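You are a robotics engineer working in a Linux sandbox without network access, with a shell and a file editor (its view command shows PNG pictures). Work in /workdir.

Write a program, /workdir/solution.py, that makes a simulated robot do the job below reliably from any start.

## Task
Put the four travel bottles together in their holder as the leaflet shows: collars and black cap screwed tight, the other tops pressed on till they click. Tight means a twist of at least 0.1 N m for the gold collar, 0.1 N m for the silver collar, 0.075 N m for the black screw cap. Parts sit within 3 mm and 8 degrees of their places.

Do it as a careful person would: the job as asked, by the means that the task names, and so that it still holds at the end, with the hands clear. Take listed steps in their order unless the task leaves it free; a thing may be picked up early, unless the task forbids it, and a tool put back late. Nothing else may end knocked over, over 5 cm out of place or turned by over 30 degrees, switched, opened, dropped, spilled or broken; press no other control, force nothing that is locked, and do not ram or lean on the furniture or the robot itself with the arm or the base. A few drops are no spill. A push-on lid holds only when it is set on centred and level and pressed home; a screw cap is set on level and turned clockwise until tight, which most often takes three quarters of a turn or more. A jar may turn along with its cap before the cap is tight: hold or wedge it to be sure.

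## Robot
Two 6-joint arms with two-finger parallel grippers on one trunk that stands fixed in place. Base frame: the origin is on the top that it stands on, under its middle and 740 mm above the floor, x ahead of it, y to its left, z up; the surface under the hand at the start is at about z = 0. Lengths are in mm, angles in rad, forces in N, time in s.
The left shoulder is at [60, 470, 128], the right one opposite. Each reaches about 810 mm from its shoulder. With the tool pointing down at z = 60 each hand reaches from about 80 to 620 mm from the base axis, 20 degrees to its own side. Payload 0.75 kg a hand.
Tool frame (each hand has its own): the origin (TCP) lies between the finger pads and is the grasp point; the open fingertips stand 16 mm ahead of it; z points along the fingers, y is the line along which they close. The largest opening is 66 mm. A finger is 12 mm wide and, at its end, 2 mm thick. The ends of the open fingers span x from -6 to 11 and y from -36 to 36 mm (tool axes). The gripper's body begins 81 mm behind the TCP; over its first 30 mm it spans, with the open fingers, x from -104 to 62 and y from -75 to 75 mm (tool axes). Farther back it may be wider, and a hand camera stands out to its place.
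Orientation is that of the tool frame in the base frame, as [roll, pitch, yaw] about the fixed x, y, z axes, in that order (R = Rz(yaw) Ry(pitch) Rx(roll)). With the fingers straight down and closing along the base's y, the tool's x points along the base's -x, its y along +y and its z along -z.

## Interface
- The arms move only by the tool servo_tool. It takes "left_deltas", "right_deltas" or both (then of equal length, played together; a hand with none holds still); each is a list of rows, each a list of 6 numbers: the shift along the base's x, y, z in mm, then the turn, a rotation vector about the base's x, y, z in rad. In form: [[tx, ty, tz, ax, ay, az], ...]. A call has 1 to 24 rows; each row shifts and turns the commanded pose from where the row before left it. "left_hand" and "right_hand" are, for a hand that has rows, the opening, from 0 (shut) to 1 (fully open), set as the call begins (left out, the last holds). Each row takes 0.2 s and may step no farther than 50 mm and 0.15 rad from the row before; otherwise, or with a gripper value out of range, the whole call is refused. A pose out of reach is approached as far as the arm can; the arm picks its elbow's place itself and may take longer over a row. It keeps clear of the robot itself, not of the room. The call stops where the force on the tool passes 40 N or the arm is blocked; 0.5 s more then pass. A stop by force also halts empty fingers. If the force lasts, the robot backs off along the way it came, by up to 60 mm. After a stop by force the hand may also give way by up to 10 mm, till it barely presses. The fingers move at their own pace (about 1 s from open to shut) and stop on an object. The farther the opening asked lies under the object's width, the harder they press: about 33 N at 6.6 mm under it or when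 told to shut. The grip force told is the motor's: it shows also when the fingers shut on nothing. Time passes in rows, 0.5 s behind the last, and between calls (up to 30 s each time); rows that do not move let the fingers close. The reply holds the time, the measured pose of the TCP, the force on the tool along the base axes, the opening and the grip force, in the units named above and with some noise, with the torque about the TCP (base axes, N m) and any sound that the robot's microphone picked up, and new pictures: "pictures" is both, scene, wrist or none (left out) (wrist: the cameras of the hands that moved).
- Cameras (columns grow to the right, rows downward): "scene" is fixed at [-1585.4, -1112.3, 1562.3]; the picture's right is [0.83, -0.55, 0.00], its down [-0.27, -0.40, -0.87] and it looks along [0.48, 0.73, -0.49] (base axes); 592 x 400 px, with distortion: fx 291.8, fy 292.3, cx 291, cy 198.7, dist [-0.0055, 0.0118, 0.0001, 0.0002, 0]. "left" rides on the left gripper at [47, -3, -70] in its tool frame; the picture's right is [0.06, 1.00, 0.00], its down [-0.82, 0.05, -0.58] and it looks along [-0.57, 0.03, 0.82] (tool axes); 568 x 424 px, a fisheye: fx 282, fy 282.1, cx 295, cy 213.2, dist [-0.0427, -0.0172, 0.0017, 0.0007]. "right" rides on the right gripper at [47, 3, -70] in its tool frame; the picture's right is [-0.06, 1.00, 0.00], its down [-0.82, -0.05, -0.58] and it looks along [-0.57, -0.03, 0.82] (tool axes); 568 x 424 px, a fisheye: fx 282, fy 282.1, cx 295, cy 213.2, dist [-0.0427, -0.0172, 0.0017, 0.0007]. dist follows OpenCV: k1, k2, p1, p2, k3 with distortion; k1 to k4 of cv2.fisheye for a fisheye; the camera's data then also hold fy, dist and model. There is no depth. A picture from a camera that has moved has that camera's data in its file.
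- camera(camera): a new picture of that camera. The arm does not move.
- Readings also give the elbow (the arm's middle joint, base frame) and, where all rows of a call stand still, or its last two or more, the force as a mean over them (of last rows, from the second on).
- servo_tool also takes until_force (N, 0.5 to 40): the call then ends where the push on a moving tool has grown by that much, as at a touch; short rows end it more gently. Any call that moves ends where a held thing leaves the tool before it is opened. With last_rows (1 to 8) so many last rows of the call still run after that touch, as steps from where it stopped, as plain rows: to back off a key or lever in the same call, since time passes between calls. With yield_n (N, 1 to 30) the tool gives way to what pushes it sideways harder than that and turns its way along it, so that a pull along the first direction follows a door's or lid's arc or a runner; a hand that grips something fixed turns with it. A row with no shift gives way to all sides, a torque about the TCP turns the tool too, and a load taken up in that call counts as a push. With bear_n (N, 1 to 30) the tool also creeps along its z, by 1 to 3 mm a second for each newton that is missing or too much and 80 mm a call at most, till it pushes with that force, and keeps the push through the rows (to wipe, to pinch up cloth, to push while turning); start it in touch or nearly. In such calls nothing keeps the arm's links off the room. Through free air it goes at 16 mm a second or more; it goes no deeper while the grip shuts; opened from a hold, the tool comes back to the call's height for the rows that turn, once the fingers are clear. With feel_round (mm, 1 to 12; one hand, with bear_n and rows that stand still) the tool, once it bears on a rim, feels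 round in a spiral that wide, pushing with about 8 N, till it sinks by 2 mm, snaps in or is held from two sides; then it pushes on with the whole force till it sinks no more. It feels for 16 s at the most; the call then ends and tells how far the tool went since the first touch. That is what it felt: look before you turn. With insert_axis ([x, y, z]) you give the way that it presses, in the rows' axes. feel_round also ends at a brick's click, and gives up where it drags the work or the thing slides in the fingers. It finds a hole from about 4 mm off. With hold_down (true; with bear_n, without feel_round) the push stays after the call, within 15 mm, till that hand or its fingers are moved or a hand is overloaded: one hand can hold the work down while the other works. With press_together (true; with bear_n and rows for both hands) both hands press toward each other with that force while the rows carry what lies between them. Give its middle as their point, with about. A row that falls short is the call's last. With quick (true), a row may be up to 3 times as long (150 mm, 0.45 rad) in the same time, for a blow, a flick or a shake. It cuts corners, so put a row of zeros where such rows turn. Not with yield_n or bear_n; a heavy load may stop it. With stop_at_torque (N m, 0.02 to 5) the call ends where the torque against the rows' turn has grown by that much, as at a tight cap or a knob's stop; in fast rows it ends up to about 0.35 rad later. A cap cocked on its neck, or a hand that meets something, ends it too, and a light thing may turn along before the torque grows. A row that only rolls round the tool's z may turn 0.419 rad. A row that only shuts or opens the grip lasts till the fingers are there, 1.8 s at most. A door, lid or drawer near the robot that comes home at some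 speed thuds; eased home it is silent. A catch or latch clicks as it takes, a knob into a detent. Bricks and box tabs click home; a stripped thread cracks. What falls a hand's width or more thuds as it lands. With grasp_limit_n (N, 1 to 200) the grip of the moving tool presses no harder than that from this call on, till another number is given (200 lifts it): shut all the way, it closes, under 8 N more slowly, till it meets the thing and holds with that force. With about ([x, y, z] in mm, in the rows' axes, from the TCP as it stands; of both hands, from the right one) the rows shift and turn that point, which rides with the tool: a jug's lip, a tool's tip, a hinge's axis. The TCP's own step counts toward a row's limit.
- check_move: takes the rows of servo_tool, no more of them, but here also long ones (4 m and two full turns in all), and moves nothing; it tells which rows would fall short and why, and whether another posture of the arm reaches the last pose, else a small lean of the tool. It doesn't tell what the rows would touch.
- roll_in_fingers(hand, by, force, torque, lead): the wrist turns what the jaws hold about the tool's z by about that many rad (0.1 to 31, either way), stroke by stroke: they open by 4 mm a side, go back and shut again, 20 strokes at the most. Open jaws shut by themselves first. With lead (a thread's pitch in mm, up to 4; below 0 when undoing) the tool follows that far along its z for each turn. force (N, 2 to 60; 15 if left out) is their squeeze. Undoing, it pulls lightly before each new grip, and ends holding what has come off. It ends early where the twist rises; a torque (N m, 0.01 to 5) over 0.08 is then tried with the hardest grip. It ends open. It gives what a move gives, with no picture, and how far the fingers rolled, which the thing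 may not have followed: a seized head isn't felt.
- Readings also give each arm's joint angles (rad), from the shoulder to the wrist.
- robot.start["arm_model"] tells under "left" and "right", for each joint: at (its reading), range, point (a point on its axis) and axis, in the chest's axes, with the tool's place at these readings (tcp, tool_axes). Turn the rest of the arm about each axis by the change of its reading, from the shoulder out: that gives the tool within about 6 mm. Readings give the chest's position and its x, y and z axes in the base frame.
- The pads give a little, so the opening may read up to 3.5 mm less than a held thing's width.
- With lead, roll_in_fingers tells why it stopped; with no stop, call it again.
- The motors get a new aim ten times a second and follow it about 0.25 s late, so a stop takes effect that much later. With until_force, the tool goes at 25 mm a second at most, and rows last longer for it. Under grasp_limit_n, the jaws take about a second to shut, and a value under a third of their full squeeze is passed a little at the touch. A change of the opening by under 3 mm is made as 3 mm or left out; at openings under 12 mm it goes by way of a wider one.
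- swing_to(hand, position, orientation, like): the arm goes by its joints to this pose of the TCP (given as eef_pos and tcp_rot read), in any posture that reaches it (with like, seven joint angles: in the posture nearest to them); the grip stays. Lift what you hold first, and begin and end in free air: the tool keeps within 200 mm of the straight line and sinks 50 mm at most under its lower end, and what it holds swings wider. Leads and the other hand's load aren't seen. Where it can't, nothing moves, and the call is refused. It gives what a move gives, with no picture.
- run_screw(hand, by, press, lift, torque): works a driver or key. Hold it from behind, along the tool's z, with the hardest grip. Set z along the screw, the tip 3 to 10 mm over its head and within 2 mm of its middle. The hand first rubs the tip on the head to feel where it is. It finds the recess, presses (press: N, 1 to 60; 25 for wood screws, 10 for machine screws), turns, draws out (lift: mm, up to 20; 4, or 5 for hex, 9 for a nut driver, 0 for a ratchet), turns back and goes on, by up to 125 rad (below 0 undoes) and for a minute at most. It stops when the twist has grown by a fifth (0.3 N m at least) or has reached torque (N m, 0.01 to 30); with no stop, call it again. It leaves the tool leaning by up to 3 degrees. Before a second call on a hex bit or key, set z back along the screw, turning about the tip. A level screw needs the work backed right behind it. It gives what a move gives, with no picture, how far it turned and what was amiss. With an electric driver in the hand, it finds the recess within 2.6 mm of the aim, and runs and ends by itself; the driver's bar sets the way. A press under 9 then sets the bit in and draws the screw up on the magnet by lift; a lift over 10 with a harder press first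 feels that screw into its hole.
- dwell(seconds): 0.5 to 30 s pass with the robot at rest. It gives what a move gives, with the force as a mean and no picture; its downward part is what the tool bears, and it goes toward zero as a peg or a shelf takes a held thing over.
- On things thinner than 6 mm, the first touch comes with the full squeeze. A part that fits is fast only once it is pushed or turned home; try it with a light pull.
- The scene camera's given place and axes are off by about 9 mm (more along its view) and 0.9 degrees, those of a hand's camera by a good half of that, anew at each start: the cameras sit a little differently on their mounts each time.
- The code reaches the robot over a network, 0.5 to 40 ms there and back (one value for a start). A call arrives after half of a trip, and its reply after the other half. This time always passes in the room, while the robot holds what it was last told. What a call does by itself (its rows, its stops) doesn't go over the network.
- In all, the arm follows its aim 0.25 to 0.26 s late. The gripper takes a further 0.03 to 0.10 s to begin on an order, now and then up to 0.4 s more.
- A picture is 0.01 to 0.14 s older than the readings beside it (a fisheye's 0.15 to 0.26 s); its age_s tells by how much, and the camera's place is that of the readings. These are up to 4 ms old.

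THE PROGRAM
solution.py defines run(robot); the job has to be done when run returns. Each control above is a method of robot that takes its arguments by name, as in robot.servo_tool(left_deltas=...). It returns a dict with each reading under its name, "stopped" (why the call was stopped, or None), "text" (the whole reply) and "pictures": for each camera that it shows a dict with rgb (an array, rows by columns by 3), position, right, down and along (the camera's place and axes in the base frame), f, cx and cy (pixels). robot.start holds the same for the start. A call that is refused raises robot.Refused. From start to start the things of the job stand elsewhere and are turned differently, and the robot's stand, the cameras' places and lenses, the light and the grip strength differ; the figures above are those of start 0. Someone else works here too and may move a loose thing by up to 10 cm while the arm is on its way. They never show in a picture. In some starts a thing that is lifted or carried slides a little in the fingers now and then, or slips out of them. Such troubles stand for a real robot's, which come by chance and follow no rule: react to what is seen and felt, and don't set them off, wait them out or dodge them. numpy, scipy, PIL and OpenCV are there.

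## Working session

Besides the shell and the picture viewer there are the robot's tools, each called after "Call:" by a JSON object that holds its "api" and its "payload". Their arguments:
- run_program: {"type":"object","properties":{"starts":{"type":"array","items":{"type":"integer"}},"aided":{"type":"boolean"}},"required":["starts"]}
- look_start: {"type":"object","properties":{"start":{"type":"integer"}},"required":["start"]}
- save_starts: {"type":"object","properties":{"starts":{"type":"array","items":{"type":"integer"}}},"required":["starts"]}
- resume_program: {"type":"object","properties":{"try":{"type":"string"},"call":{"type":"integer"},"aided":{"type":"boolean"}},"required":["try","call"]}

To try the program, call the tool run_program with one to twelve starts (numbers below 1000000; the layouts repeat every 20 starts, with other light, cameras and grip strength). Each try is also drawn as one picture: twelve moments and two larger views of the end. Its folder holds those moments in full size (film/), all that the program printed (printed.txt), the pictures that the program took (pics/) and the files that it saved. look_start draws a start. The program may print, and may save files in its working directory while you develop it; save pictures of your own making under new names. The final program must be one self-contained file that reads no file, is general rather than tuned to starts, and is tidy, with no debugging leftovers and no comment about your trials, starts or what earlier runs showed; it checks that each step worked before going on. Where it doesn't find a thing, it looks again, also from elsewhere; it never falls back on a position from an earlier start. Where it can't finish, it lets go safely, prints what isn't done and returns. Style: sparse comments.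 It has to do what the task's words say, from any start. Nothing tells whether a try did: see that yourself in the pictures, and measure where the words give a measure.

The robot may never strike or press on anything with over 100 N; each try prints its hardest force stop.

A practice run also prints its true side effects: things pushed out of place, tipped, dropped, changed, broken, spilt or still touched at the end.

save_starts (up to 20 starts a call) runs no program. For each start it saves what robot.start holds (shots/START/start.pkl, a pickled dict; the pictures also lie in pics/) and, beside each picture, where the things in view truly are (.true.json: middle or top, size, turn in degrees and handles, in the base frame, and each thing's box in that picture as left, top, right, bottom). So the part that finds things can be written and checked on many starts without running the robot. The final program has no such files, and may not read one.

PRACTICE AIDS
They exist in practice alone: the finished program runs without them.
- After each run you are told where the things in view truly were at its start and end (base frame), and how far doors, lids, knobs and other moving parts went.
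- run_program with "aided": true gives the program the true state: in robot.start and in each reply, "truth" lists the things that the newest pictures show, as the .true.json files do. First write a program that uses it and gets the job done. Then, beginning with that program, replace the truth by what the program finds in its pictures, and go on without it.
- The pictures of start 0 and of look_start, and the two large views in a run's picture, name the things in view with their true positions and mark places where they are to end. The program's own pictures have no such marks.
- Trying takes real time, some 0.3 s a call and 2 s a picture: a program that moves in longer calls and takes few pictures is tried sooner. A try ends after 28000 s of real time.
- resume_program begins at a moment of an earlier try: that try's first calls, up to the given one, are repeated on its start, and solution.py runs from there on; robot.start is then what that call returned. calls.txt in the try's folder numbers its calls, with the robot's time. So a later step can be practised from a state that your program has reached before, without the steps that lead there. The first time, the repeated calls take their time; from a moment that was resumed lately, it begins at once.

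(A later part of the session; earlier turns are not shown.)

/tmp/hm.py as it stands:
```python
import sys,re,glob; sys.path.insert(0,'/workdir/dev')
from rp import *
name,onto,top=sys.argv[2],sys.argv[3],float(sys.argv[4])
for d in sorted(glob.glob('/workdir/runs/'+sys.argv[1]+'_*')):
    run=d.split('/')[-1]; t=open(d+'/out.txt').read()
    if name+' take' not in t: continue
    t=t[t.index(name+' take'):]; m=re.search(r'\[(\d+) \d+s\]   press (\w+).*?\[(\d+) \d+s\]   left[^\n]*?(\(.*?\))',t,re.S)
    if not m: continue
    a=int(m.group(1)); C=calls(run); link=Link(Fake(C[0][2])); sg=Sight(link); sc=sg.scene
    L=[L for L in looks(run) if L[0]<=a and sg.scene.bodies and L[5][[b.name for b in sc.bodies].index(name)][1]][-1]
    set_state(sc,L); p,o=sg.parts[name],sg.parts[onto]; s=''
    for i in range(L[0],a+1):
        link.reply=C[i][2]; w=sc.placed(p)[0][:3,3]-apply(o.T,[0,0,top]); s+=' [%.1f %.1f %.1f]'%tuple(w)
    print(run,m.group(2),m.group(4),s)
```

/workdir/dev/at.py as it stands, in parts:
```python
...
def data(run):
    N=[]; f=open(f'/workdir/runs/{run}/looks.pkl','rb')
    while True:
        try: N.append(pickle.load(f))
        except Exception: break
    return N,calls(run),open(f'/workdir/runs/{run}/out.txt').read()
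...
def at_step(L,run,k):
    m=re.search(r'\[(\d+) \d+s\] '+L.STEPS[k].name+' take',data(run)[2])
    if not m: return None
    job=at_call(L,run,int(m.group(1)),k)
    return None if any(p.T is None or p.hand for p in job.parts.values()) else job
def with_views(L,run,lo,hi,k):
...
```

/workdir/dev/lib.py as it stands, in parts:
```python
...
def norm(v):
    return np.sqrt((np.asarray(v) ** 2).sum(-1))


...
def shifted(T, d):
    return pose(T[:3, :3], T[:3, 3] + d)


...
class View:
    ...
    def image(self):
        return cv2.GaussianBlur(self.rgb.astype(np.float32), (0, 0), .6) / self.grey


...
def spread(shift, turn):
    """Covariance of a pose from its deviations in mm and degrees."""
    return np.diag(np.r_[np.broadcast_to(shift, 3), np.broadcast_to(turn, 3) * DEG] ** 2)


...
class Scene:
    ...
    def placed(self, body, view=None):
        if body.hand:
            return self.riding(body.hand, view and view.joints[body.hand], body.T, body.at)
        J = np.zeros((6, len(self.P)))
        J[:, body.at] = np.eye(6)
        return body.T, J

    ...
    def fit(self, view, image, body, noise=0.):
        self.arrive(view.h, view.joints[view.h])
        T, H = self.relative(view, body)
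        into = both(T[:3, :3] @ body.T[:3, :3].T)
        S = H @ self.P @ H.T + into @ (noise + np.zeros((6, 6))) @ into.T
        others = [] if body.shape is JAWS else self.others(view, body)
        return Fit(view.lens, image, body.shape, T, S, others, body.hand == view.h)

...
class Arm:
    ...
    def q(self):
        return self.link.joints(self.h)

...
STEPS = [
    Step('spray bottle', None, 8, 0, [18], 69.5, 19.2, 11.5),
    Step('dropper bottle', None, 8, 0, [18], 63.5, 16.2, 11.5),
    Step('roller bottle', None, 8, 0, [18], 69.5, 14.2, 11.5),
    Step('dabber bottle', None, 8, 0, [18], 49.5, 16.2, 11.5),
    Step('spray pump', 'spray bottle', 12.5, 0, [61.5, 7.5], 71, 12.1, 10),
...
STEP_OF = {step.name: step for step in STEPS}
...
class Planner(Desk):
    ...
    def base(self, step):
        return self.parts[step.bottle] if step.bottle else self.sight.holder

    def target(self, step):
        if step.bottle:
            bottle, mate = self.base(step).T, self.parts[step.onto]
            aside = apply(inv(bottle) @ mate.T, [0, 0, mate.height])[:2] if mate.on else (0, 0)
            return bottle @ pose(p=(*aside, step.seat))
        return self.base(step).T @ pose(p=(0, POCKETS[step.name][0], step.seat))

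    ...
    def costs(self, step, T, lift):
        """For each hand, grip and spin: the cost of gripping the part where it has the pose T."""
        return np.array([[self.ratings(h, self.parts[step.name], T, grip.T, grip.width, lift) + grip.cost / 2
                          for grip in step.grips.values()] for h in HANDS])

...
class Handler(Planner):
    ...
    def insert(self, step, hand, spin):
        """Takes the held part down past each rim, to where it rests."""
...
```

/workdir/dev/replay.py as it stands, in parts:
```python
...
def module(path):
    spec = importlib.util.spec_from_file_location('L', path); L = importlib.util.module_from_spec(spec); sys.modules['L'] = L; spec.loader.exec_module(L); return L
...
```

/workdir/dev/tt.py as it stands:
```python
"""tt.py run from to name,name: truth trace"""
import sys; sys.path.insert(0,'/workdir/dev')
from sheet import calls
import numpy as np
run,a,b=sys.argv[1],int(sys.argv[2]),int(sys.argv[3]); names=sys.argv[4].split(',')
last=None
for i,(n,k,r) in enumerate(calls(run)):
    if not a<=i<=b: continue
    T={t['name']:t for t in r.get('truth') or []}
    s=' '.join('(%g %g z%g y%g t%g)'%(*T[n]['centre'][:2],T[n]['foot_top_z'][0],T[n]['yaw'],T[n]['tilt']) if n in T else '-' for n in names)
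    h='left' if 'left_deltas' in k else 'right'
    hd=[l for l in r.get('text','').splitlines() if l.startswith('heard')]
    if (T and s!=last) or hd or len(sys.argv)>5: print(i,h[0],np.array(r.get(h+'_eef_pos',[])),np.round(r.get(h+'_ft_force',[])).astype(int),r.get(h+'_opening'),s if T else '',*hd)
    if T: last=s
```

```bash
cd /workdir && sed -n 99,125p runs/032_start146/out.txt | cut -c1-220; python dev/tt.py 032_start146 641 655 'spray head,spray pump,spray bottle' all; grep -E "^(64[3-9]|65[0-2]) " runs/032_start146/ctl.txt | cut -c1-200; python /tmp/hm.py 033 'spray head' 'spray pump' 85.3
```

```text
[636 1252s]     unseen ['roller ball'] ['(240 -114 z74 yaw0 tilt0)']
[636 1252s]   left FAST [-0.1 -0.2 -0.4] (240 -114 z72 yaw142 tilt0) (240 -114 z8 yaw-91 tilt0)
[636 1252s] spray head take right 15 [293 -100 z-0 tilt0] (292 -94 z0 yaw-52 tilt0)
[638 1260s]     unseen ['spray bottle', 'gold collar', 'spray pump'] ['(240 9 z8 yaw0 tilt0)', '(240 9 z73 yaw58 tilt0)', '(240 10 z20 yaw-69 tilt0)']
[639 1261s]     unseen ['spray bottle', 'gold collar', 'spray pump'] ['(240 9 z8 yaw0 tilt0)', '(240 9 z73 yaw58 tilt0)', '(240 10 z20 yaw-69 tilt0)']
[649 1280s]   press False F[-1  0  8] M[-0.01 -0.02 -0.03] op 13.2 33N
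[652 1284s]     unseen ['spray pump'] ['(240 10 z20 yaw-69 tilt0)']
[652 1284s]   left  [0.  0.5 7. ] (244 15 z96 yaw176 tilt55) (240 10 z8 yaw0 tilt0)
[652 1284s] spray head click [243 5 z106 tilt1] (244 15 z96 yaw176 tilt55)
[653 1287s]     unseen ['spray pump', 'spray head'] ['(240 10 z20 yaw-69 tilt0)', '(244 15 z96 yaw176 tilt55)']
[654 1289s]     unseen ['spray pump', 'spray head'] ['(240 10 z20 yaw-69 tilt0)', '(244 15 z96 yaw176 tilt55)']
[654 1289s] spray head take right 0 [243 5 z106 tilt1] (244 15 z96 yaw176 tilt55)
[655 1290s]     unseen ['spray pump', 'spray head'] ['(240 10 z20 yaw-69 tilt0)', '(244 15 z96 yaw176 tilt55)']
[656 1292s]     unseen ['spray pump', 'spray head'] ['(240 10 z20 yaw-69 tilt0)', '(244 15 z96 yaw176 tilt55)']
[667 1307s]     unseen ['spray pump'] ['(241 10 z20 yaw-69 tilt0)']
[667 1307s] TROUBLE Trouble('missed') F[ 6 14  2] M[-0.16  0.05  0.09] op 65.9 0N
[668 1309s] spray head take right 0 [242 5 z105 tilt0] (242 15 z96 yaw-162 tilt52)
[669 1312s]     unseen ['spray pump', 'spray head'] ['(241 10 z20 yaw-69 tilt0)', '(242 15 z96 yaw-162 tilt52)']
[670 1313s]     unseen ['spray pump', 'spray head'] ['(241 10 z20 yaw-69 tilt0)', '(242 15 z96 yaw-162 tilt52)']
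[681 1331s]     unseen ['spray pump', 'spray head'] ['(241 10 z20 yaw-69 tilt0)', '(241 15 z96 yaw-154 tilt54)']
[681 1331s] TROUBLE Lost('not where it was') F[ 5 13  2] M[-0.07  0.07  0.06] op 65.9 0N
[711 1446s]   NOT found spray head 0.46 False (241 15 z96 yaw-154 tilt54)
[711 1446s] spray head take right 0 [242 5 z105 tilt0] (241 15 z96 yaw-154 tilt54)
[713 1474s]     unseen ['spray pump', 'spray head'] ['(241 10 z20 yaw-69 tilt0)', '(241 15 z96 yaw-154 tilt54)']
[714 1476s]     unseen ['spray pump', 'spray head'] ['(241 10 z20 yaw-69 tilt0)', '(241 15 z96 yaw-154 tilt54)']
[720 1486s]     unseen ['spray pump'] ['(240 10 z20 yaw-68 tilt0)']
[720 1486s] TROUBLE Trouble('missed') F[ 5 12  2] M[-0.13 -0.03  0.16] op 65.9 0N
641 r [295.7 -93.3  26.4] [1 1 3] 13.2 (292 -95 z0 y-52 t0) (240 10 z20 y-69 t0) (240 9 z8 y0 t0)
642 r [295.4 -93.4  54.7] [ 0  0 -5] 13.2 (292 -95 z28 y-52 t0) (240 10 z20 y-69 t0) (240 9 z8 y0 t0)
643 r [238.4   2.7 158.5] [ 6 13  2] 13.2 (241 11 z136 y-171 t1) (240 10 z20 y-69 t0) (240 9 z8 y0 t0)
644 r [238.2   3.1 145.7] [2 1 4] 13.2 (240 11 z123 y-172 t1) (240 10 z20 y-69 t0) (240 9 z8 y0 t0)
645 r [238.7   1.8 133.1] [0 0 3] 13.2 (241 10 z111 y-172 t1) (240 10 z20 y-69 t0) (240 9 z8 y0 t0)
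646 r [238.9   2.2 132.8] [1 1 3] 13.2 (241 10 z111 y-172 t1) (240 10 z20 y-69 t0) (240 9 z8 y0 t0)
647 r [239.4   4.  127.6] [2 6 8] 13.2 (241 12 z106 y-172 t1) (240 10 z20 y-69 t1) (240 10 z8 y0 t1)
648 r [240.    5.2 128. ] [0 1 4] 13.2 (242 13 z106 y-172 t1) (240 11 z20 y-69 t1) (240 10 z8 y0 t1)
649 r [240.3   4.1 127.6] [-1  0  8] 13.2 (242 12 z106 y-172 t1) (241 10 z20 y-69 t1) (240 10 z8 y0 t1)
650 r [240.7   3.8 129.2] [-2 -3  0] 13.2 (242 12 z107 y-172 t1) (240 10 z20 y-69 t0) (240 10 z8 y0 t0)
651 r [240.8   3.8 129.2] [-2 -4 -1] 61.6 (244 15 z96 y176 t55) (240 10 z20 y-69 t0) (240 10 z8 y0 t0)
652 r [239.7   4.6 164.4] [-1  0 -4] 61.6 (244 15 z96 y176 t55) (240 10 z20 y-69 t0) (240 10 z8 y0 t0)
653 r [241.2   7.9 172.6] [ -6 -14  -5] 6.6 (244 15 z96 y176 t55) (240 10 z20 y-69 t0) (240 10 z8 y0 t0)
654 r [241.    8.3 149.1] [0 1 2] 6.6 (244 15 z96 y176 t55) (240 10 z20 y-69 t0) (240 10 z8 y0 t0)
655 r [240.9   5.8 156.7] [ 2  2 -5] 31.6 (244 15 z96 y176 t55) (240 10 z20 y-69 t0) (240 10 z8 y0 t0)
644 r 27 1 mv [ 313 -158  -73 -258 -208 2487] err [ 3  3 -6 -4  2 -4] mm [-0.4  1.2  0. ] lead [ 3  9 12  1 -5  0] play [3.9 9.4 7.2 1.6 1.5 4. ]
645 r 3 0 mv [  0   8  35  -3 -41  13] err [ 0 -1 -7 -1 10  1] mm [ 0.2 -0.2  2.4] lead [  0  10  14   0 -11   3] play [3.9 9.4 7.2 1.6 1.5 4. ]
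646 r 2 1 mv [ 0  2  4  1 -7 -2] err [ 0 -2 -2 -1  1  2] mm [0.4 0.3 1.7] lead [ 0 12  9  3 -2 -6] play [3.9 9.4 7.2 1.6 1.5 4. ]
647 r 3 0 mv [  0   8  17   1 -22  -1] err [  0  -1 -10  -1   3   1] mm [1.  2.  3.8] lead [ 0 10 18  3 -4 -1] play [3.9 9.4 7.2 1.6 1.5 4. ]
648 r 2 0 mv [  0   3   8   0 -12   1] err [ 0 -3 -8  0  5 -1] mm [0.4 1.3 4.2] lead [ 0 12 16  0 -6  1] play [3.9 9.4 7.2 1.6 1.5 4. ]
652 r 5 1 mv [ -1 -22 -84   4 105  -7] err [ 1  1 -4  2 -1  2] mm [-0.3  1.5  0.9] lead [ -5 -10  -3   0   2  -6] play [3.9 9.4 7.1 1.6 1.5 4.1]
033_start160 True (290 10 z99 yaw-62 tilt1)  [-0.5 -0.5 1.5] [-0.5 -0.4 -3.3] [-0.5 -0.4 -2.2] [-0.7 -0.5 -3.5] [-0.8 -0.8 -4.8] [-0.1 -0.7 -7.8]
033_start161 False (290 159 z103 yaw-174 tilt1)  [-1.4 1.0 2.1] [-0.4 0.3 2.4] [-0.4 -0.6 -0.4] [0.2 -0.0 -2.6]
033_start162 False (241 110 z104 yaw27 tilt1)  [-0.2 -0.1 0.7] [-0.6 -0.0 5.5] [-0.2 -0.1 -0.9] [0.2 1.3 -0.0]
033_start163 False (290 160 z104 yaw30 tilt2)  [-0.0 0.1 4.9] [0.1 -0.5 -0.3] [0.5 0.3 -0.5]
033_start164 False (291 160 z104 yaw149 tilt1)  [-0.5 0.1 1.6] [0.6 0.5 7.1] [-0.1 0.1 0.4] [-0.4 -0.9 3.0] [-0.1 -0.1 2.9] [-0.1 -0.1 3.5] [-1.6 -2.2 -0.9] [-1.3 -1.3 -0.6]
033_start165 False (290 60 z104 yaw92 tilt2)  [-0.1 -0.4 3.0] [-0.0 0.6 -0.2] [-0.2 1.1 -0.7]
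033_start168 False (290 60 z104 yaw12 tilt0)  [1.2 -0.3 4.5] [1.8 0.8 5.2] [0.1 -1.9 2.4] [-0.8 -0.4 4.1] [-0.2 -1.5 4.4] [0.6 -0.1 4.4] [0.5 0.5 -1.0] [0.1 0.7 -0.9]
033_start169 False (290 161 z104 yaw-98 tilt0)  [0.0 0.4 5.1] [0.5 -0.1 -0.2] [0.8 0.2 -0.2]
033_start174 False (290 59 z104 yaw-78 tilt1)  [-0.1 -0.1 4.0] [0.6 0.6 -1.5] [0.6 0.6 -1.5]
033_start175 False (290 60 z104 yaw138 tilt1)  [-1.4 -1.0 4.6] [-1.4 -0.7 4.6] [-0.1 -0.5 5.4] [0.3 -0.2 -1.1] [0.6 -0.2 -1.1]
033_start177 False (241 160 z104 yaw21 tilt0)  [0.2 -0.6 4.6] [0.4 -0.3 -0.3] [0.4 -0.3 -0.3]
```

```bash
cd /workdir && for r in $(ls runs | cut -d_ -f1 | sort -u); do d=$(ls -d runs/${r}_* | head -1); [ -f $d/solution.py ] && echo "$r: $(grep -hE 'self\.press\(' $d/solution.py | head -1 | sed 's/^ *//' | cut -c1-150)"; done | uniq -f1; grep -h "spray head take" runs/02[5-9]_*/out.txt runs/03*/out.txt | awk '{print $6,$7}' | sort | uniq -c
```

```text
002: 
015: part.fast = self.press(hand) if hand.tool[2, 2] < -.98 else 'snap' in self.link.heard
016: part.fast = self.press(hand, (10, 16, 22) if hand.tool[2, 2] < -.98 else (), step.rest + 2)
022: 
025: part.fast = self.press(hand, (10, 16, 22) if hand.tool[2, 2] < -.98 else (), step.rest + 2)
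027: 
028: part.fast = self.press(hand, (10, 16, 22) if hand.tool[2, 2] < -.98 else (), step.rest + 2)
      3 left -15
      5 left -30
      1 left 0
      2 left 15
     12 right -15
      4 right -30
      9 right 0
     10 right 15
      1 right 30
      1 right 45
      1 right 60
```

```bash
cd /workdir && cat src/b_things.py && sed -n 1,223p src/d_sight.py
```

```text
FINGERS = {side: finger(side) for side in (1, -1)}
JAWS = open_jaws(JAW_EDGES)
WRIST_PARTS = Shape(box((-30, 45), (-75, 75), (-112, -80)), box((-104, 62), (-28, 28), (-150, -81)),
                    box((-35, 35), (-35, 35), (-215, -112)), box((30, 66), (-22, 22), (-90, -64)))

POCKETS = {'spray bottle': (90, 19), 'dropper bottle': (25, 16), 'roller bottle': (-33, 13),
           'dabber bottle': (-90, 17)}
HOLES = 67.5, 22.5, -22.5, -67.5
HANGS = {'spray pump': 61.5, 'pipette': 57.5, 'glass stopper': 42}
# How many degrees a flange props a lying part up; how far a soft part gives in the grip.
PROPPED = {'spray pump': 7, 'pipette': 5}
GIVE = {'red bulb': 7}


def holder_shape(hx=32, hy=125, top=26, pockets=POCKETS.values()):
    return Shape(box((-hx, hx), (-hy, hy), (0, top), 'wood'),
                 *[box((-11, 11), (s * hy, s * (hy + 22)), (0, 3)) for s in (1, -1)],
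                 rims=[opening(square(y, half, top - 1.4), UP, 'wood', .7) for y, half in pockets])


def rack_shape(hx=16, hy=99, top=70, beam=20, post=8, foot=4.3, fx=24.9, hole=4.6):
    return Shape(box((-hx, hx), (-hy, hy), (top - beam, top), 'wood'), box((-fx, fx), (-hy, hy), (0, foot), 'wood'),
                 *[box((-hx, hx), (s * (hy - post), s * hy), (foot, top - beam), 'wood') for s in (1, -1)],
                 *[box((-11, 11), (s * hy, s * (hy + 22)), (0, 3)) for s in (1, -1)],
                 rims=[opening(ring(top, hole) + [0, -22.5, 0], UP, 'wood')])


HOLDER, RACK = holder_shape(), rack_shape()
LEAFLET = Shape(Solid([(x, y, z) for y in (-210, 210) for x, z in ((0, 0), (193, 265), (193, 0))]))
STANDING = [(Shape(turned(None, (0, 55), (900, 55), n=12)), np.eye(4))] + [
    (Shape(turned(None, (0, 100), (25, 100), n=12), turned(None, (25, 65), (170, 65), n=12)),
     pose(p=shoulder(h) * [1, 1, 0])) for h in HANDS]
# The wall behind the holder, and the strip along it where other things stand; in the holder's frame.
BACKGROUND = Shape(box((345, 420), (-900, 900), (0, 130)), box((400, 500), (-900, 900), (0, 900)))

# Plan views for the search: height, look, and rectangles (x, y, half x, half y, weight).
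PLANS = {
    'holder': (26, 'wood', [(0, 0, 42, 135, -.5), (0, 0, 32, 125, 1)] + [(0, y, a, a, -1.5) for y, a in POCKETS.values()]),
    'rack': (70, 'wood', [(8, 0, 24, 110, -.8), (0, 0, 16, 99, 1), (0, 0, 7, 80, .2)]),
    'leaflet': (0, 'white', [(-5, 0, 25, 235, -1), (10, 0, 10, 210, 1.5)])}

SHAPES = {
    'spray bottle': bottle('blue', 18, 5.8, 55.8, 60, 15.2, 9.6, 74),
    'dropper bottle': bottle('green', 15, 4.8, 49.7, 54, 12.2, 8.1, 68),
    'roller bottle': bottle('orange', 12, 3.8, 55.7, 60, 9.2, 7.1, 74),
    'dabber bottle': bottle('magenta', 16, 5.2, 35.7, 40, 13.2, 8.1, 54),
    'blue cap': Shape(turned('blue', (0, 16.85), (45.5, 16.85), (46.1, 16.2)), rims=[opening(ring(0, 14), -UP, 'blue')]),
    'gold collar': Shape(turned('gold', (0, 16.5), (1.8, 16.5)), turned('gold', (1.8, 13.6), (12.8, 13.6), (14.3, 12.5)),
                         rims=[opening(ring(14.3, 6.45), UP, 'gold', .15)]),
    'red bulb': Shape(turned('red', (0, 8.2), (21, 9), (26, 8.7), (30.5, 7.3), (33.3, 4)),
                      rims=[opening(ring(0, 4.3), -UP, 'red')]),
    'black screw cap': Shape(turned('black', (0, 11), (29.2, 11), (30, 10.2)), rims=[opening(ring(0, 7.7), -UP, 'silver')]),
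    'silver collar': Shape(turned('silver', (0, 12), (12.8, 12), (14.3, 11.2), slop=.3),
                           rims=[opening(ring(14.3, 4.6), UP, 'silver', .15)]),
    'spray head': Shape(turned('black', (0, 7), (13.3, 7), (13.9, 6.4))),
    'roller ball': Shape(turned('white', (0, 3.2), (1, 3.9), (8, 3.9), slop=.3),
                         turned('white', (8, 6.9), (16, 6.9), (19.7, 5.2), slop=.3),
                         turned('silver', (19.7, 4), (22, 2.8), (23, 1), slop=.5)),
    'spray pump': Shape(turned('white', (0, 1.55), (41, 1.55), n=12), turned(None, (41, 2), (46, 3.4), (61.5, 4)),
                        turned('white', (61.5, 9), (63, 9)), turned('white', (63, 6.05), (76.4, 6.05)),
                        turned('white', (76.4, 2), (85.3, 2), n=12)),
    'pipette': Shape(turned('white', (0, 1), (8, 3.4), (57.5, 3.4), n=12), turned('white', (57.5, 7.5), (59, 7.5)),
                     turned('white', (59, 4.1), (72.7, 4.1), (73.4, 3.4))),
    'glass stopper': Shape(turned('pink', (0, 1.5), (34, 1.5), n=12), turned(None, (34, 4), (42, 4)),
                           turned('pink', (42, 7), (46.6, 8.7), (59, 8.6), (72.2, 2.1)))}
# A stance is the angle of a part's axis from the upright.
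UPRIGHT, LYING, INVERTED, LEANING = 0, 90, 180, (20, 45, 70, 110)
ROLLING = 'blue cap', 'black screw cap', 'red bulb', 'roller ball'


class Part(Body):
    """Its origin is the middle of its lower end, and its z points to its upper end."""

    def __init__(self, name, shape, stance):
        super().__init__(name, shape)
        self.usual, self.square = stance, name in POCKETS
        self.height, self.width = shape.high[2], 2 * shape.high[0]
        self.foot = 2 * shape.corners[shape.corners[:, 2] < .5, 0].max()
        self.home = None
        self.lose(None)

    def lose(self, T):
        self.hint = None if T is None else apply(T, self.shape.centre)
        self.T, self.hand, self.on, self.fast, self.sure, self.tries = None, None, None, False, False, 0
        self.twists, self.turned, self.stalls, self.pressed = [], 0., 0, False

    @property
    def stance(self):
        return UPRIGHT if self.T[2, 2] > .75 else INVERTED if self.T[2, 2] < -.75 else LYING

    @property
    def middle(self):
        return apply(self.T, self.shape.centre)

    @property
    def stances(self):
        """Those to look for, once it may have fallen."""
        return sorted((UPRIGHT, LYING, INVERTED), key=lambda s: s != self.usual) + list(LEANING if self.home else ())

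    def grounded(self, R, spot):
        return pose(R, np.r_[spot - (R @ self.shape.centre)[:2], -(self.shape.corners @ R[2]).min()])

    def resting(self, stance, spot, yaw, roll=0.):
        slope = stance - PROPPED.get(self.name, 0) * (stance == LYING)
        return self.grounded(rz(yaw) @ ry(slope * DEG) @ rz(roll), spot)

    def doubt(self, T, shift, turn, about=None):
        """Covariance of the pose, from deviations about the part's middle or another point."""
        A = carry_over(T[:3, 3] - (apply(T, self.shape.centre) if about is None else about))
        return A @ spread(shift, turn) @ A.T

    def guesses(self, stance, spot):
        tipped = stance not in (UPRIGHT, INVERTED)
        yaws = range(0, 360, 30) if tipped else range(0, 90, 18) if self.square else [0]
        rise, tilt = (4, 9) if stance in LEANING else (.2, .2)
        for yaw, roll in itertools.product(yaws, (0, 45) if tipped and self.square else [0]):
            T = self.resting(stance, spot, yaw * DEG, roll * DEG)
            T = shifted(T, T[:3, :3] @ (self.shape.centre - self.shape.bulk) * [1, 1, 0])
            yield T, self.doubt(T, (4, 4, rise), (tilt, tilt, 12 * (len(yaws) > 1)))


class Sight:
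    """Finds things in the pictures and keeps the scene up to date."""

    def __init__(self, link):
        self.holder, self.rack, self.leaflet = Body('holder', HOLDER), Body('rack', RACK), Body('leaflet', LEAFLET)
        self.parts = {name: Part(name, shape, LYING if name in (*ROLLING, *HANGS) else UPRIGHT)
                      for name, shape in SHAPES.items()}
        self.scene = Scene(link, [self.holder, self.rack, self.leaflet, *self.parts.values()])

    def track(self, view, body, image=None, leeway=None, least=.55):
        """Takes the body's place in this picture into the scene. It may have moved by `leeway` since last seen."""
        scene, image = self.scene, view.image() if image is None else image
        fit, moved = scene.fit(view, image, body), False
        if leeway is not None and fit.count and (fit.quality < .85 or fit.surprise > 40):
            loose = scene.fit(view, image, body, leeway)
            gain = loose.count * loose.quality / (fit.count * fit.quality + 1)
            if fit.surprise < 40:
                moved = loose.quality > fit.quality + .15 and gain > 1.15
            else:
                moved = loose.quality > fit.quality - .05 and loose.count > .7 * fit.count
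            fit = loose if moved else fit
        fit.taken = fit.count >= 12 and fit.quality > least and fit.surprise < 40
        if fit.taken:
            if leeway is not None and (moved or scene.mismatch(view, body, fit) > 22):
                self.loosen(body, leeway)
            scene.absorb(view, body, fit)
        return fit

    def loosen(self, body, noise):
        """The body may have moved, with all that is on it."""
        rows = np.zeros((len(self.scene.P), 6))
        for part in [body] + [p for p in self.parts.values() if p.on is body]:
            rows[part.at] = carry_over(part.T[:3, 3] - body.T[:3, 3])
        self.scene.P += rows @ noise @ rows.T

    def tell_ends(self, view, part):
        """Turns the part end for end if its outline, or the rim of its mouth, fits better so."""
        scene, image, scores = self.scene, view.image(), []
        poses = part.T, part.T @ pose(ry(math.pi), part.height * UP)
        if part.stance == LYING:
            poses = part.T, pose(p=part.middle) @ pose(rz(math.pi)) @ pose(p=-part.middle) @ part.T
        doubts = [part.doubt(T, (2, 2, .2), (0, 0, 3)) for T in poses]
        for part.T, doubt in zip(poses, doubts):
            fit = scene.fit(view, image, part, doubt)
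            rim = part.shape.edges[fit.rows, 13] == RIM if fit.count else np.zeros(0, bool)
            scores.append(fit.quality + (fit.found[rim].mean() if rim.sum() > 12 else .42))
        part.T = poses[0]
        if scores[1] > scores[0]:
            scene.put(part, poses[1], doubts[1])
            self.track(view, part, image)

    def calibrate(self, views):
        """Finds the holder, and from it each arm's errors. False unless both cameras have seen it well."""
        scene, holder, found = self.scene, self.holder, []
        for view in views:
            search = Search(scene, [view])
            score, T, scale = search.fixture(holder, (.92, 1, 1.08))
            if score > .2:
                camera = search.cameras[0]
                T = shifted(T, (camera[:3, 3] - T[:3, 3] - 26 * UP) * (1 - 1 / scale))
                fit = Fit(view.lens, view.image(), HOLDER, inv(camera) @ T, spread(5, 3), scene.others(view))
                if fit.quality > .65 and fit.count > 120:
                    found.append((view, fit, (camera @ fit.T)[:2, 3]))
        spot = np.median([f[2] for f in found] or [(0, 0)], 0)
        found = [f for f in found if norm(f[2] - spot) < 90]
        if any(sum(f[0].h == h for f in found) < 2 for h in HANDS):
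            return False
        scene.put(holder, pose(p=[*spot, 0]), spread((50, 50, 0), (0, 0, 5)))
        for h in HANDS:
            for view in [v for v in views if v.h == h][:3]:
                self.track(view, scene.jaws[h])
        prior = scene.P.copy()
        for view, fit, _ in found:
            soft = np.linalg.inv(np.eye(6) + fit.information @ spread(1, 1.5))
            fit.information, fit.pull = soft @ fit.information, soft @ fit.pull
            scene.absorb(view, holder, fit)
        for _ in range(2):
            fits = [(view, scene.fit(view, view.image(), holder, spread(1, .3))) for view in views]
            scene.P = prior.copy()
            for view, fit in fits:
                if fit.quality > .6 and fit.count > 60:
                    scene.absorb(view, holder, fit)
        return True

    def find_rack(self, views):
        score, T, _ = Search(self.scene, views).fixture(self.rack)
        if score > .3:
            self.scene.put(self.rack, T, spread((4, 4, 0), (0, 0, 2)))
            if sum(self.track(view, self.rack).taken for view in self.nearest(views, T[:3, 3], 8)) < 2:
                self.rack.T = None
        return self.rack.T is not None

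    def find_leaflet(self, views):
        score, T, _ = Search(self.scene, views).fixture(self.leaflet)
        if score > .3:
            self.scene.put(self.leaflet, T, spread(0, 0))
        return self.leaflet.T is not None

    def nearest(self, views, point, n):
        ranked = []
        for view in views:
            P = apply(inv(self.scene.camera(view)[0]), point)
            hidden = any(crossings(shape, T, P[None], 2.)[0] < .6 for shape, T in self.scene.others(view))
            if view.lens.shows(view.lens.project(P), 15) and not hidden:
                ranked.append((norm(P) / unit(P)[2] ** .5, view))
        return [view for _, view in sorted(ranked, key=lambda r: r[0])[:n]]

    def try_poses(self, part, views, guesses):
        """How well the part fits in the best of these poses at one spot, and the scene as it would then be."""
        scene, memo, ranked = self.scene, self.scene.memo(), []
        views, best = self.nearest(views, apply(guesses[0][0], part.shape.centre), 4), (0., None)
        images = [view.image() for view in views]
        for T, noise in guesses if views else ():
            scene.put(part, T, noise)
            fit = scene.fit(views[0], images[0], part)
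            ranked.append((fit.count and fit.quality + .3 * fit.filled - .002 * fit.surprise, T, noise))
        for _, T, noise in sorted(ranked, key=lambda r: -r[0])[:3]:
            scene.restore(memo)
            scene.put(part, T, noise)
            fits = [self.track(view, part, image, least=.4) for view, image in zip(views, images)]
            score = sum(f.count ** .5 * f.quality * ramp(f.filled, .2, .6) * math.exp(-f.surprise / 100)
                        for f in fits if f.count) / (1 + sum(f.count ** .5 for f in fits))
            if score > best[0]:
                best = score, scene.memo()
        scene.restore(memo)
        return best

    def is_there(self, part, views):
        """Whether a loose part still shows where it was."""
        return self.try_poses(part, views, [(part.T, part.doubt(part.T, (2, 2, .2), (.2, .2, 4)))])[0] > .6

    def candidates(self, part, search, stances):
        """Groups of poses to try, each with what the part would stand on, and how unlikely that is."""
        for y in HOLES if part.name in HANGS else ():
            T = self.rack.T @ pose(p=(0, y, RACK.high[2] - HANGS[part.name]))
            if all(norm(other.T[:2, 3] - T[:2, 3]) > 15 for other in self.parts.values() if other.on is self.rack):
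                yield [(T, part.doubt(T, (2, 2, .5), (1, 1, 0)))], self.rack, 0
        if part.home:
            T, base = part.home
            yield [(T, part.doubt(T, (1, 1, 2), (1, 1, 0)))], base, 0
            tipped = [T @ pose(rz(yaw * DEG) @ ry(50 * DEG), -2 * UP) for yaw in range(0, 360, 30)]
            yield [(T, part.doubt(T, 2, 10)) for T in tipped], None, .04
        leaflet = [] if self.leaflet.T is None else [(LEAFLET, self.leaflet.T)]
        for stance, level in itertools.product(stances, (0, HOLDER.high[2])[:1 + bool(part.home)]):
            z = level + apply(part.resting(stance, (0, 0), 0), part.shape.centre)[2]
            spots = search.spots(part, z, part.width)
            for strength, spot in spots[:16 if stance == part.usual else 2 if stance in LEANING else 6]:
                borne = not level or HOLDER.distance(apply(inv(self.holder.T), [[*spot, 20]]))[0] < 2
                if strength > .35 * spots[0][0] and borne and distance_to(np.array([[*spot, z]]), leaflet, 12)[0] == 12:
                    guesses = [(shifted(T, level * UP), doubt) for T, doubt in part.guesses(stance, spot)]
                    yield guesses, None, .12 * (stance == INVERTED) + .08 * (stance in LEANING)

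    def find(self, part, search, stances, least):
        """Puts the part where it fits best, if that is good enough; else notes that spot as worth a closer look."""
        best = .4, 0., None, None
        for guesses, on, penalty in self.candidates(part, search, stances):
            score, memo = self.try_poses(part, search.views, guesses)
            if score - penalty > best[0]:
                best, part.hint = (score - penalty, score, memo, on), apply(guesses[0][0], part.shape.centre)
            if best[0] > .85:
                break
        _, score, memo, on = best
        if score > least - .08 * part.square:
            self.scene.restore(memo)
            part.on = on
            search.exclude(part)
        return part.T is not None
```

```bash
cd /workdir && for f in runs/0{16,17,18,19,20,21,25,28,29,30,31,32,33}_*/out.txt; do python - "$f" <<'E'
import sys,re
t=open(sys.argv[1]).read()
m=re.search(r'spray head take (\w+) (0)\b.*',t)
if m:
    s=t[m.end():]; e=re.search(r'red bulb',s); s=s[:e.start() if e else 1500]
    print(sys.argv[1].split('/')[1], [l.split('] ',1)[1].strip()[:90] for l in s.splitlines() if re.search('press|left|TROUBLE|peck',l) and '] ' in l][:5])
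E
done 2>/dev/null | cut -c1-330
cat > /tmp/hv.py <<'E'
import sys,glob; sys.path.insert(0,'/workdir/dev')
from at import *
L=module('/workdir/dev/lib.py')
for d in sorted(glob.glob('/workdir/runs/033_*')):
    run=d.split('/')[-1]; k=11; job=at_step(L,run,k)
    if not job: continue
    st=L.STEPS[k]; p=job.parts[st.name]
    a=job.costs(st,p.T,33); b=job.costs(st,job.target(st),st.gates[0]+20)
    keys=list(st.grips)
    print(run,p.stance,{kk:(np.round(a[:,i].min(1),1).tolist(),np.round(b[:,i].min(1),1).tolist()) for i,kk in enumerate(keys) if kk in (0,15,-15)})
E
python /tmp/hv.py
```

```text
016_start12 ['press True F[ 1  1 16] M[ 0.16 -0.07 -0.04] op 13.2 30N', 'left FAST [-0.   0.1  0.4] (240 10 z99 yaw131 tilt1) (240 10 z8 yaw88 tilt0)']
020_start40 ['press True F[-3 -7 14] M[ 0.12 -0.19 -0.01] op 13.2 33N', 'left FAST [-0.1  0.  -0. ] (289 10 z99 yaw-78 tilt2) (290 10 z8 yaw180 tilt0)']
020_start56 ['press True F[ 0  4 16] M[ 0.06 -0.08  0.04] op 13.0 29N', 'left FAST [ 0.  -0.1  0.4] (290 -41 z99 yaw-169 tilt2) (290 -40 z8 yaw-89 tilt0)']
021_start63 ['left FAST [-0.2  0.1 -0.8] (289 161 z98 yaw21 tilt1) (290 160 z8 yaw0 tilt0)']
021_start66 ["TROUBLE Lost('not where it was') F[0 0 3] M[-0.11  0.06  0.01] op 22.3 0N", "TROUBLE Trouble('no way to grip it') F[5 7 0] M[ 0.03 -0.13 -0.09] op 66.1 0N", "TROUBLE Trouble('no way to grip it') F[ 4  6 -1] M[ 0.06 -0.12 -0.07] op 66.1 0N", "TROUBLE Trouble('no way to grip it') F[ 4  6 -1] M[ 0.02 -0.14 -0.1 ] op 6
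028_start72 ['press True F[ 0 -2 20] M[ 0.06  0.03 -0.01] op 13.2 33N', 'left FAST [0.3 0.  0.3] (240 10 z98 yaw130 tilt3) (240 10 z8 yaw89 tilt0)']
028_start80 ['press True F[ 2  4 24] M[-0.04  0.02 -0.07] op 12.9 31N', 'left FAST [0.1 0.1 0.3] (291 10 z98 yaw-54 tilt4) (290 10 z8 yaw-179 tilt0)']
031_start92 ['press True F[ 0 -2 14] M[ 0.08 -0.04 -0.12] op 13.2 23N', 'left FAST [ 0.2 -0.   0.5] (240 10 z99 yaw115 tilt1) (240 10 z8 yaw89 tilt0)']
032_start140 ['press True F[ 3  6 23] M[ 0.02  0.09 -0.07] op 12.9 33N', 'left FAST [-0.2  0.   0.3] (290 10 z99 yaw-45 tilt0) (290 10 z8 yaw179 tilt0)']
032_start141 ['press False F[ 0 -3 17] M[-0.01 -0.05  0.02] op 10.8 27N', "TROUBLE Blocked('stopped on the way') F[-1 -3  1] M[ 0.13  0.03 -0.02] op 0.0 20N", 'peck 7 (0, 0) z 15.5 F[ 1  0 11] M[-0.09 -0.16  0.03] op 12.2 27N (289 156 z117 yaw9 tilt6', 'peck 7 (0, 0) z 15.5 F[-1  2 13] M[-0.14 -0.14 -0.06] op 12.2 27N (292 158 z
032_start146 ["TROUBLE Trouble('missed') F[ 6 14  2] M[-0.16  0.05  0.09] op 65.9 0N", "TROUBLE Lost('not where it was') F[ 5 13  2] M[-0.07  0.07  0.06] op 65.9 0N", "TROUBLE Trouble('missed') F[ 5 12  2] M[-0.13 -0.03  0.16] op 65.9 0N", 'press False F[ 0 -2 -1] M[0.06 0.   0.01] op 0.0 26N', "TROUBLE Trouble('not in the finge
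033_start160 ['press True F[ 6 11 25] M[ 0.   -0.05  0.02] op 12.9 33N', 'left FAST [-0.1  0.  -0.5] (290 10 z99 yaw-62 tilt1) (290 10 z8 yaw-180 tilt0)']
033_start160 0 {-15: ([0.2, 0.2], [0.4, 0.4]), 0: ([0.0, 0.1], [0.3, 0.3]), 15: ([0.3, 0.3], [0.5, 0.5])}
033_start161 0 {-15: ([0.4, 0.2], [0.3, inf]), 0: ([inf, 0.0], [0.3, inf]), 15: ([0.3, 0.3], [0.5, inf])}
033_start162 0 {-15: ([inf, 3.0], [0.3, 0.6]), 0: ([inf, inf], [0.3, inf]), 15: ([inf, 1.7], [0.5, 0.5])}
033_start163 0 {-15: ([0.5, 0.3], [0.3, inf]), 0: ([inf, 0.6], [0.3, inf]), 15: ([0.2, 0.2], [0.5, inf])}
033_start164 0 {-15: ([inf, 0.3], [0.3, inf]), 0: ([inf, 0.0], [0.1, inf]), 15: ([inf, 0.2], [0.4, inf])}
033_start165 0 {-15: ([0.5, 0.2], [0.3, 0.5]), 0: ([inf, 0.0], [0.1, inf]), 15: ([0.2, 0.3], [0.4, 0.4])}
033_start166 0 {-15: ([inf, 5.4], [0.3, 0.4]), 0: ([inf, inf], [0.3, 0.3]), 15: ([inf, 0.4], [0.5, 0.5])}
033_start168 0 {-15: ([1.7, 0.3], [0.3, 0.5]), 0: ([inf, 0.2], [0.3, inf]), 15: ([0.4, 0.3], [0.5, 0.5])}
033_start169 0 {-15: ([inf, 0.2], [0.3, inf]), 0: ([inf, 0.0], [0.3, inf]), 15: ([inf, 0.3], [0.5, inf])}
033_start174 0 {-15: ([8.1, 0.4], [0.3, 0.5]), 0: ([inf, inf], [0.3, inf]), 15: ([1.2, 0.4], [0.5, 0.5])}
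033_start175 0 {-15: ([inf, 0.2], [0.3, 0.5]), 0: ([inf, 0.0], [0.3, inf]), 15: ([inf, 0.4], [0.5, 0.5])}
033_start177 0 {-15: ([inf, 0.2], [0.4, inf]), 0: ([inf, 0.0], [0.3, inf]), 15: ([inf, 0.2], [0.5, inf])}
```

```bash
cd /workdir && cp -r src /tmp/src_033b 2>/dev/null; cat > /tmp/carry.py <<'E'
import sys,glob; sys.path.insert(0,'/workdir/dev')
from at import *
L=module('/workdir/dev/lib.py')
res={}
for d in sorted(glob.glob('/workdir/runs/033_*'))[:6]:
    run=d.split('/')[-1]; N,C,t=data(run)
    for n in N:
        i=n[0]; held=[(j,x) for j,x in enumerate(n[5]) if x[1]]
        job=None
        names=[b for b in L.SHAPES]
        if not n[2]: continue
        focus=n[2].split(',') if isinstance(n[2],str) else None
        if focus is None: print(type(n[2]),n[2]); break
        st=L.STEP_OF.get(focus[-1])
        if not st or not st.bottle: continue
        k=L.STEPS.index(st)
        job,V=with_views(L,run,i,i,k)
        p=job.parts[st.name]
        if not p.hand or not V: continue
        z=job.scene.placed(p)[0][2,3]-job.target(st)[2,3]
        if z>st.gates[0]+22 or L.norm(job.scene.placed(p)[0][:2,3]-job.target(st)[:2,3])>10: continue
        v=V[-1]; im=v.image(); b=job.base(st); T=b.T; q=[]
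        for dz in (14,8.4,0,-5.6,-14):
            b.T=L.shifted(T,dz*L.UP); f=job.scene.fit(v,im,b,L.spread(.7,1.5)); q.append(f.quality)
        res.setdefault(st.name,[]).append((max(q[:2])-q[2], q[2]-q[4]))
for k,v in res.items():
    v=np.array(v); print(k,len(v),'false',np.sort(v[:,0])[::-1][:6].round(2),'true',np.sort(v[:,1])[:6].round(2))
E
time python /tmp/carry.py
```

```text
spray pump 18 false [0.33 0.01 0.   0.   0.   0.  ] true [-0.03 -0.03  0.    0.    0.    0.  ]
pipette 12 false [ 0.53  0.02  0.    0.    0.   -0.02] true [-0.12 -0.05 -0.04 -0.03 -0.02 -0.01]
roller ball 11 false [ 0.03  0.    0.   -0.02 -0.06 -0.41] true [-0.23 -0.13  0.    0.    0.1   0.34]
glass stopper 18 false [-0.01 -0.01 -0.02 -0.02 -0.02 -0.03] true [0.01 0.01 0.01 0.02 0.02 0.02]
gold collar 24 false [ 0.57  0.1   0.03  0.02 -0.01 -0.03] true [-0.02 -0.02 -0.02  0.    0.    0.01]
silver collar 18 false [ 0.01 -0.   -0.01 -0.07 -0.1  -0.11] true [-0.07 -0.02  0.01  0.01  0.02  0.11]
black screw cap 18 false [ 0.01  0.   -0.02 -0.03 -0.03 -0.03] true [-0.07 -0.05 -0.03 -0.02  0.    0.01]
spray head 11 false [ 0.02 -0.05 -0.05 -0.08 -0.1  -0.11] true [-0.    0.03  0.05  0.06  0.09  0.14]
red bulb 12 false [-0.01 -0.06 -0.07 -0.29 -0.43 -0.45] true [-0.02  0.    0.07  0.29  0.41  0.44]
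blue cap 17 false [ 0.04  0.03  0.    0.   -0.01 -0.01] true [-0.06 -0.04 -0.    0.    0.    0.  ]
real	0m8.032s
user	0m7.900s
sys	0m0.300s
```

```bash
cd /workdir && grep -n -A22 "red bulb take" runs/033_start169/out.txt | cut -c1-200 | head -50; grep -c tug runs/03[0-3]_*/out.txt runs/028_*/out.txt | grep -v ":0"
```

```text
108:[518 919s] red bulb take left 52 [206 228 z9 tilt90] (212 227 z-1 yaw33 tilt88)
109-[519 924s]     unseen ['silver collar', 'pipette'] ['(290 95 z67 yaw91 tilt0)', '(290 94 z18 yaw121 tilt0)']
110-[520 925s]     unseen ['dropper bottle', 'silver collar', 'pipette'] ['(290 95 z8 yaw179 tilt0)', '(290 95 z67 yaw91 tilt0)', '(290 94 z18 yaw121 tilt0)']
111-[527 940s]     unseen ['pipette'] ['(290 94 z18 yaw121 tilt0)']
112-[529 943s]   press False F[ 1 -1  4] M[0.03 0.18 0.02] op 16.6 33N
113-[532 947s]     unseen ['pipette'] ['(290 94 z18 yaw121 tilt0)']
114-[532 947s]   left  [ 0.1 -0.   1. ] (290 94 z82 yaw6 tilt0) (290 95 z8 yaw179 tilt0)
115-[532 947s] red bulb click [285 96 z82 tilt0] (290 94 z82 yaw6 tilt0)
116-[533 952s]     unseen ['pipette'] ['(290 94 z18 yaw121 tilt0)']
117-[534 954s]     unseen ['silver collar', 'pipette'] ['(290 95 z67 yaw91 tilt0)', '(290 94 z18 yaw121 tilt0)']
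118-[540 962s]   press False F[-3  2 29] M[-0.02 -0.12  0.1 ] op 7.3 1N
119-[542 964s]     unseen ['pipette'] ['(290 95 z18 yaw121 tilt0)']
120-[542 964s]   left  [-0.1  0.2  1.4] (290 95 z82 yaw12 tilt0) (290 95 z8 yaw179 tilt0)
121:[542 964s] red bulb take left 0 [285 97 z82 tilt0] (290 95 z82 yaw12 tilt0)
122-[543 966s]     unseen ['pipette'] ['(290 95 z18 yaw121 tilt0)']
123-[544 967s]     unseen ['pipette'] ['(290 95 z18 yaw121 tilt0)']
124-   TEXT 549 heard: snap
125-[549 975s]   press True F[ 2 -4 26] M[0.23 0.03 0.04] op 16.3 33N
126-[552 979s]     unseen ['pipette'] ['(290 95 z18 yaw121 tilt0)']
127-[552 979s]   left FAST [-0.1 -0.1  0.4] (290 95 z81 yaw13 tilt0) (290 95 z8 yaw179 tilt0)
128-[552 979s] red bulb tug True (290 95 z81 yaw13 tilt0) (290 95 z8 yaw179 tilt0)
129-[552 979s]   end? [-0.59 -0.8 ]
130-[553 983s]   end: [0.6 0.8]
131-[553 983s] blue cap take left -52 [364 53 z17 tilt90] (369 51 z0 yaw-127 tilt90)
132-[554 986s]     unseen ['spray bottle', 'gold collar', 'spray head', 'spray pump'] ['(290 160 z8 yaw-90 tilt0)', '(290 160 z73 yaw-46 tilt0)', '(290 161 z99 yaw-98 tilt0)', '(290 161 z20 yaw60 tilt
133-[555 987s]     unseen ['spray bottle', 'gold collar', 'spray head', 'spray pump'] ['(290 160 z8 yaw-90 tilt0)', '(290 160 z73 yaw-46 tilt0)', '(290 161 z99 yaw-98 tilt0)', '(290 161 z20 yaw60 tilt
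134-[564 1006s]     unseen ['spray head', 'spray pump'] ['(290 161 z99 yaw-98 tilt0)', '(290 161 z20 yaw60 tilt0)']
135-[564 1006s]     in hand off [ 0.7 -0.1  1. ] 9deg [284 160 z131 tilt9] (292 160 z131 yaw15 tilt0)
136-[565 1008s]     unseen ['spray bottle', 'gold collar', 'spray head', 'spray pump'] ['(290 160 z8 yaw-90 tilt0)', '(290 160 z73 yaw-46 tilt0)', '(290 161 z99 yaw-98 tilt0)', '(290 161 z20 yaw60 til
137-[565 1008s]     in hand off [0.5 0.  2.6] 11deg [285 162 z115 tilt2] (294 161 z115 yaw14 tilt9)
138-[569 1014s]     unseen ['spray bottle', 'gold collar', 'spray head', 'spray pump'] ['(290 160 z8 yaw-90 tilt0)', '(290 160 z73 yaw-46 tilt0)', '(289 161 z97 yaw-98 tilt8)', '(290 161 z20 yaw60 til
139-[569 1014s]     in hand off [ 0.6 -0.  -1. ] 14deg [288 163 z93 tilt3] (294 161 z94 yaw14 tilt1)
140-[573 1019s]    peck 12 (0, 0) z 8.2 F[-3  0  8] M[-0.21  0.25  0.06] op 32.5 33N (295 163 z82 yaw14 tilt9) (290 161 z8 yaw-90 tilt1)
141-[574 1020s]     unseen ['spray bottle', 'gold collar', 'spray head', 'spray pump'] ['(290 160 z8 yaw-90 tilt0)', '(290 160 z73 yaw-46 tilt0)', '(290 161 z98 yaw-98 tilt3)', '(290 161 z20 yaw60 til
142-[574 1020s]     in hand off [-0.8 -0.  -2.9] 21deg [288 162 z91 tilt7] (292 160 z88 yaw14 tilt11)
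143-[577 1025s]   press False F[-1  1  6] M[ 0.2  -0.02  0.03] op 32.5 33N
runs/032_start140/out.txt:1
runs/032_start141/out.txt:2
runs/032_start142/out.txt:1
runs/032_start145/out.txt:1
runs/032_start146/out.txt:1
runs/032_start149/out.txt:1
runs/032_start157/out.txt:1
runs/033_start169/out.txt:1
runs/028_start87/out.txt:1
```

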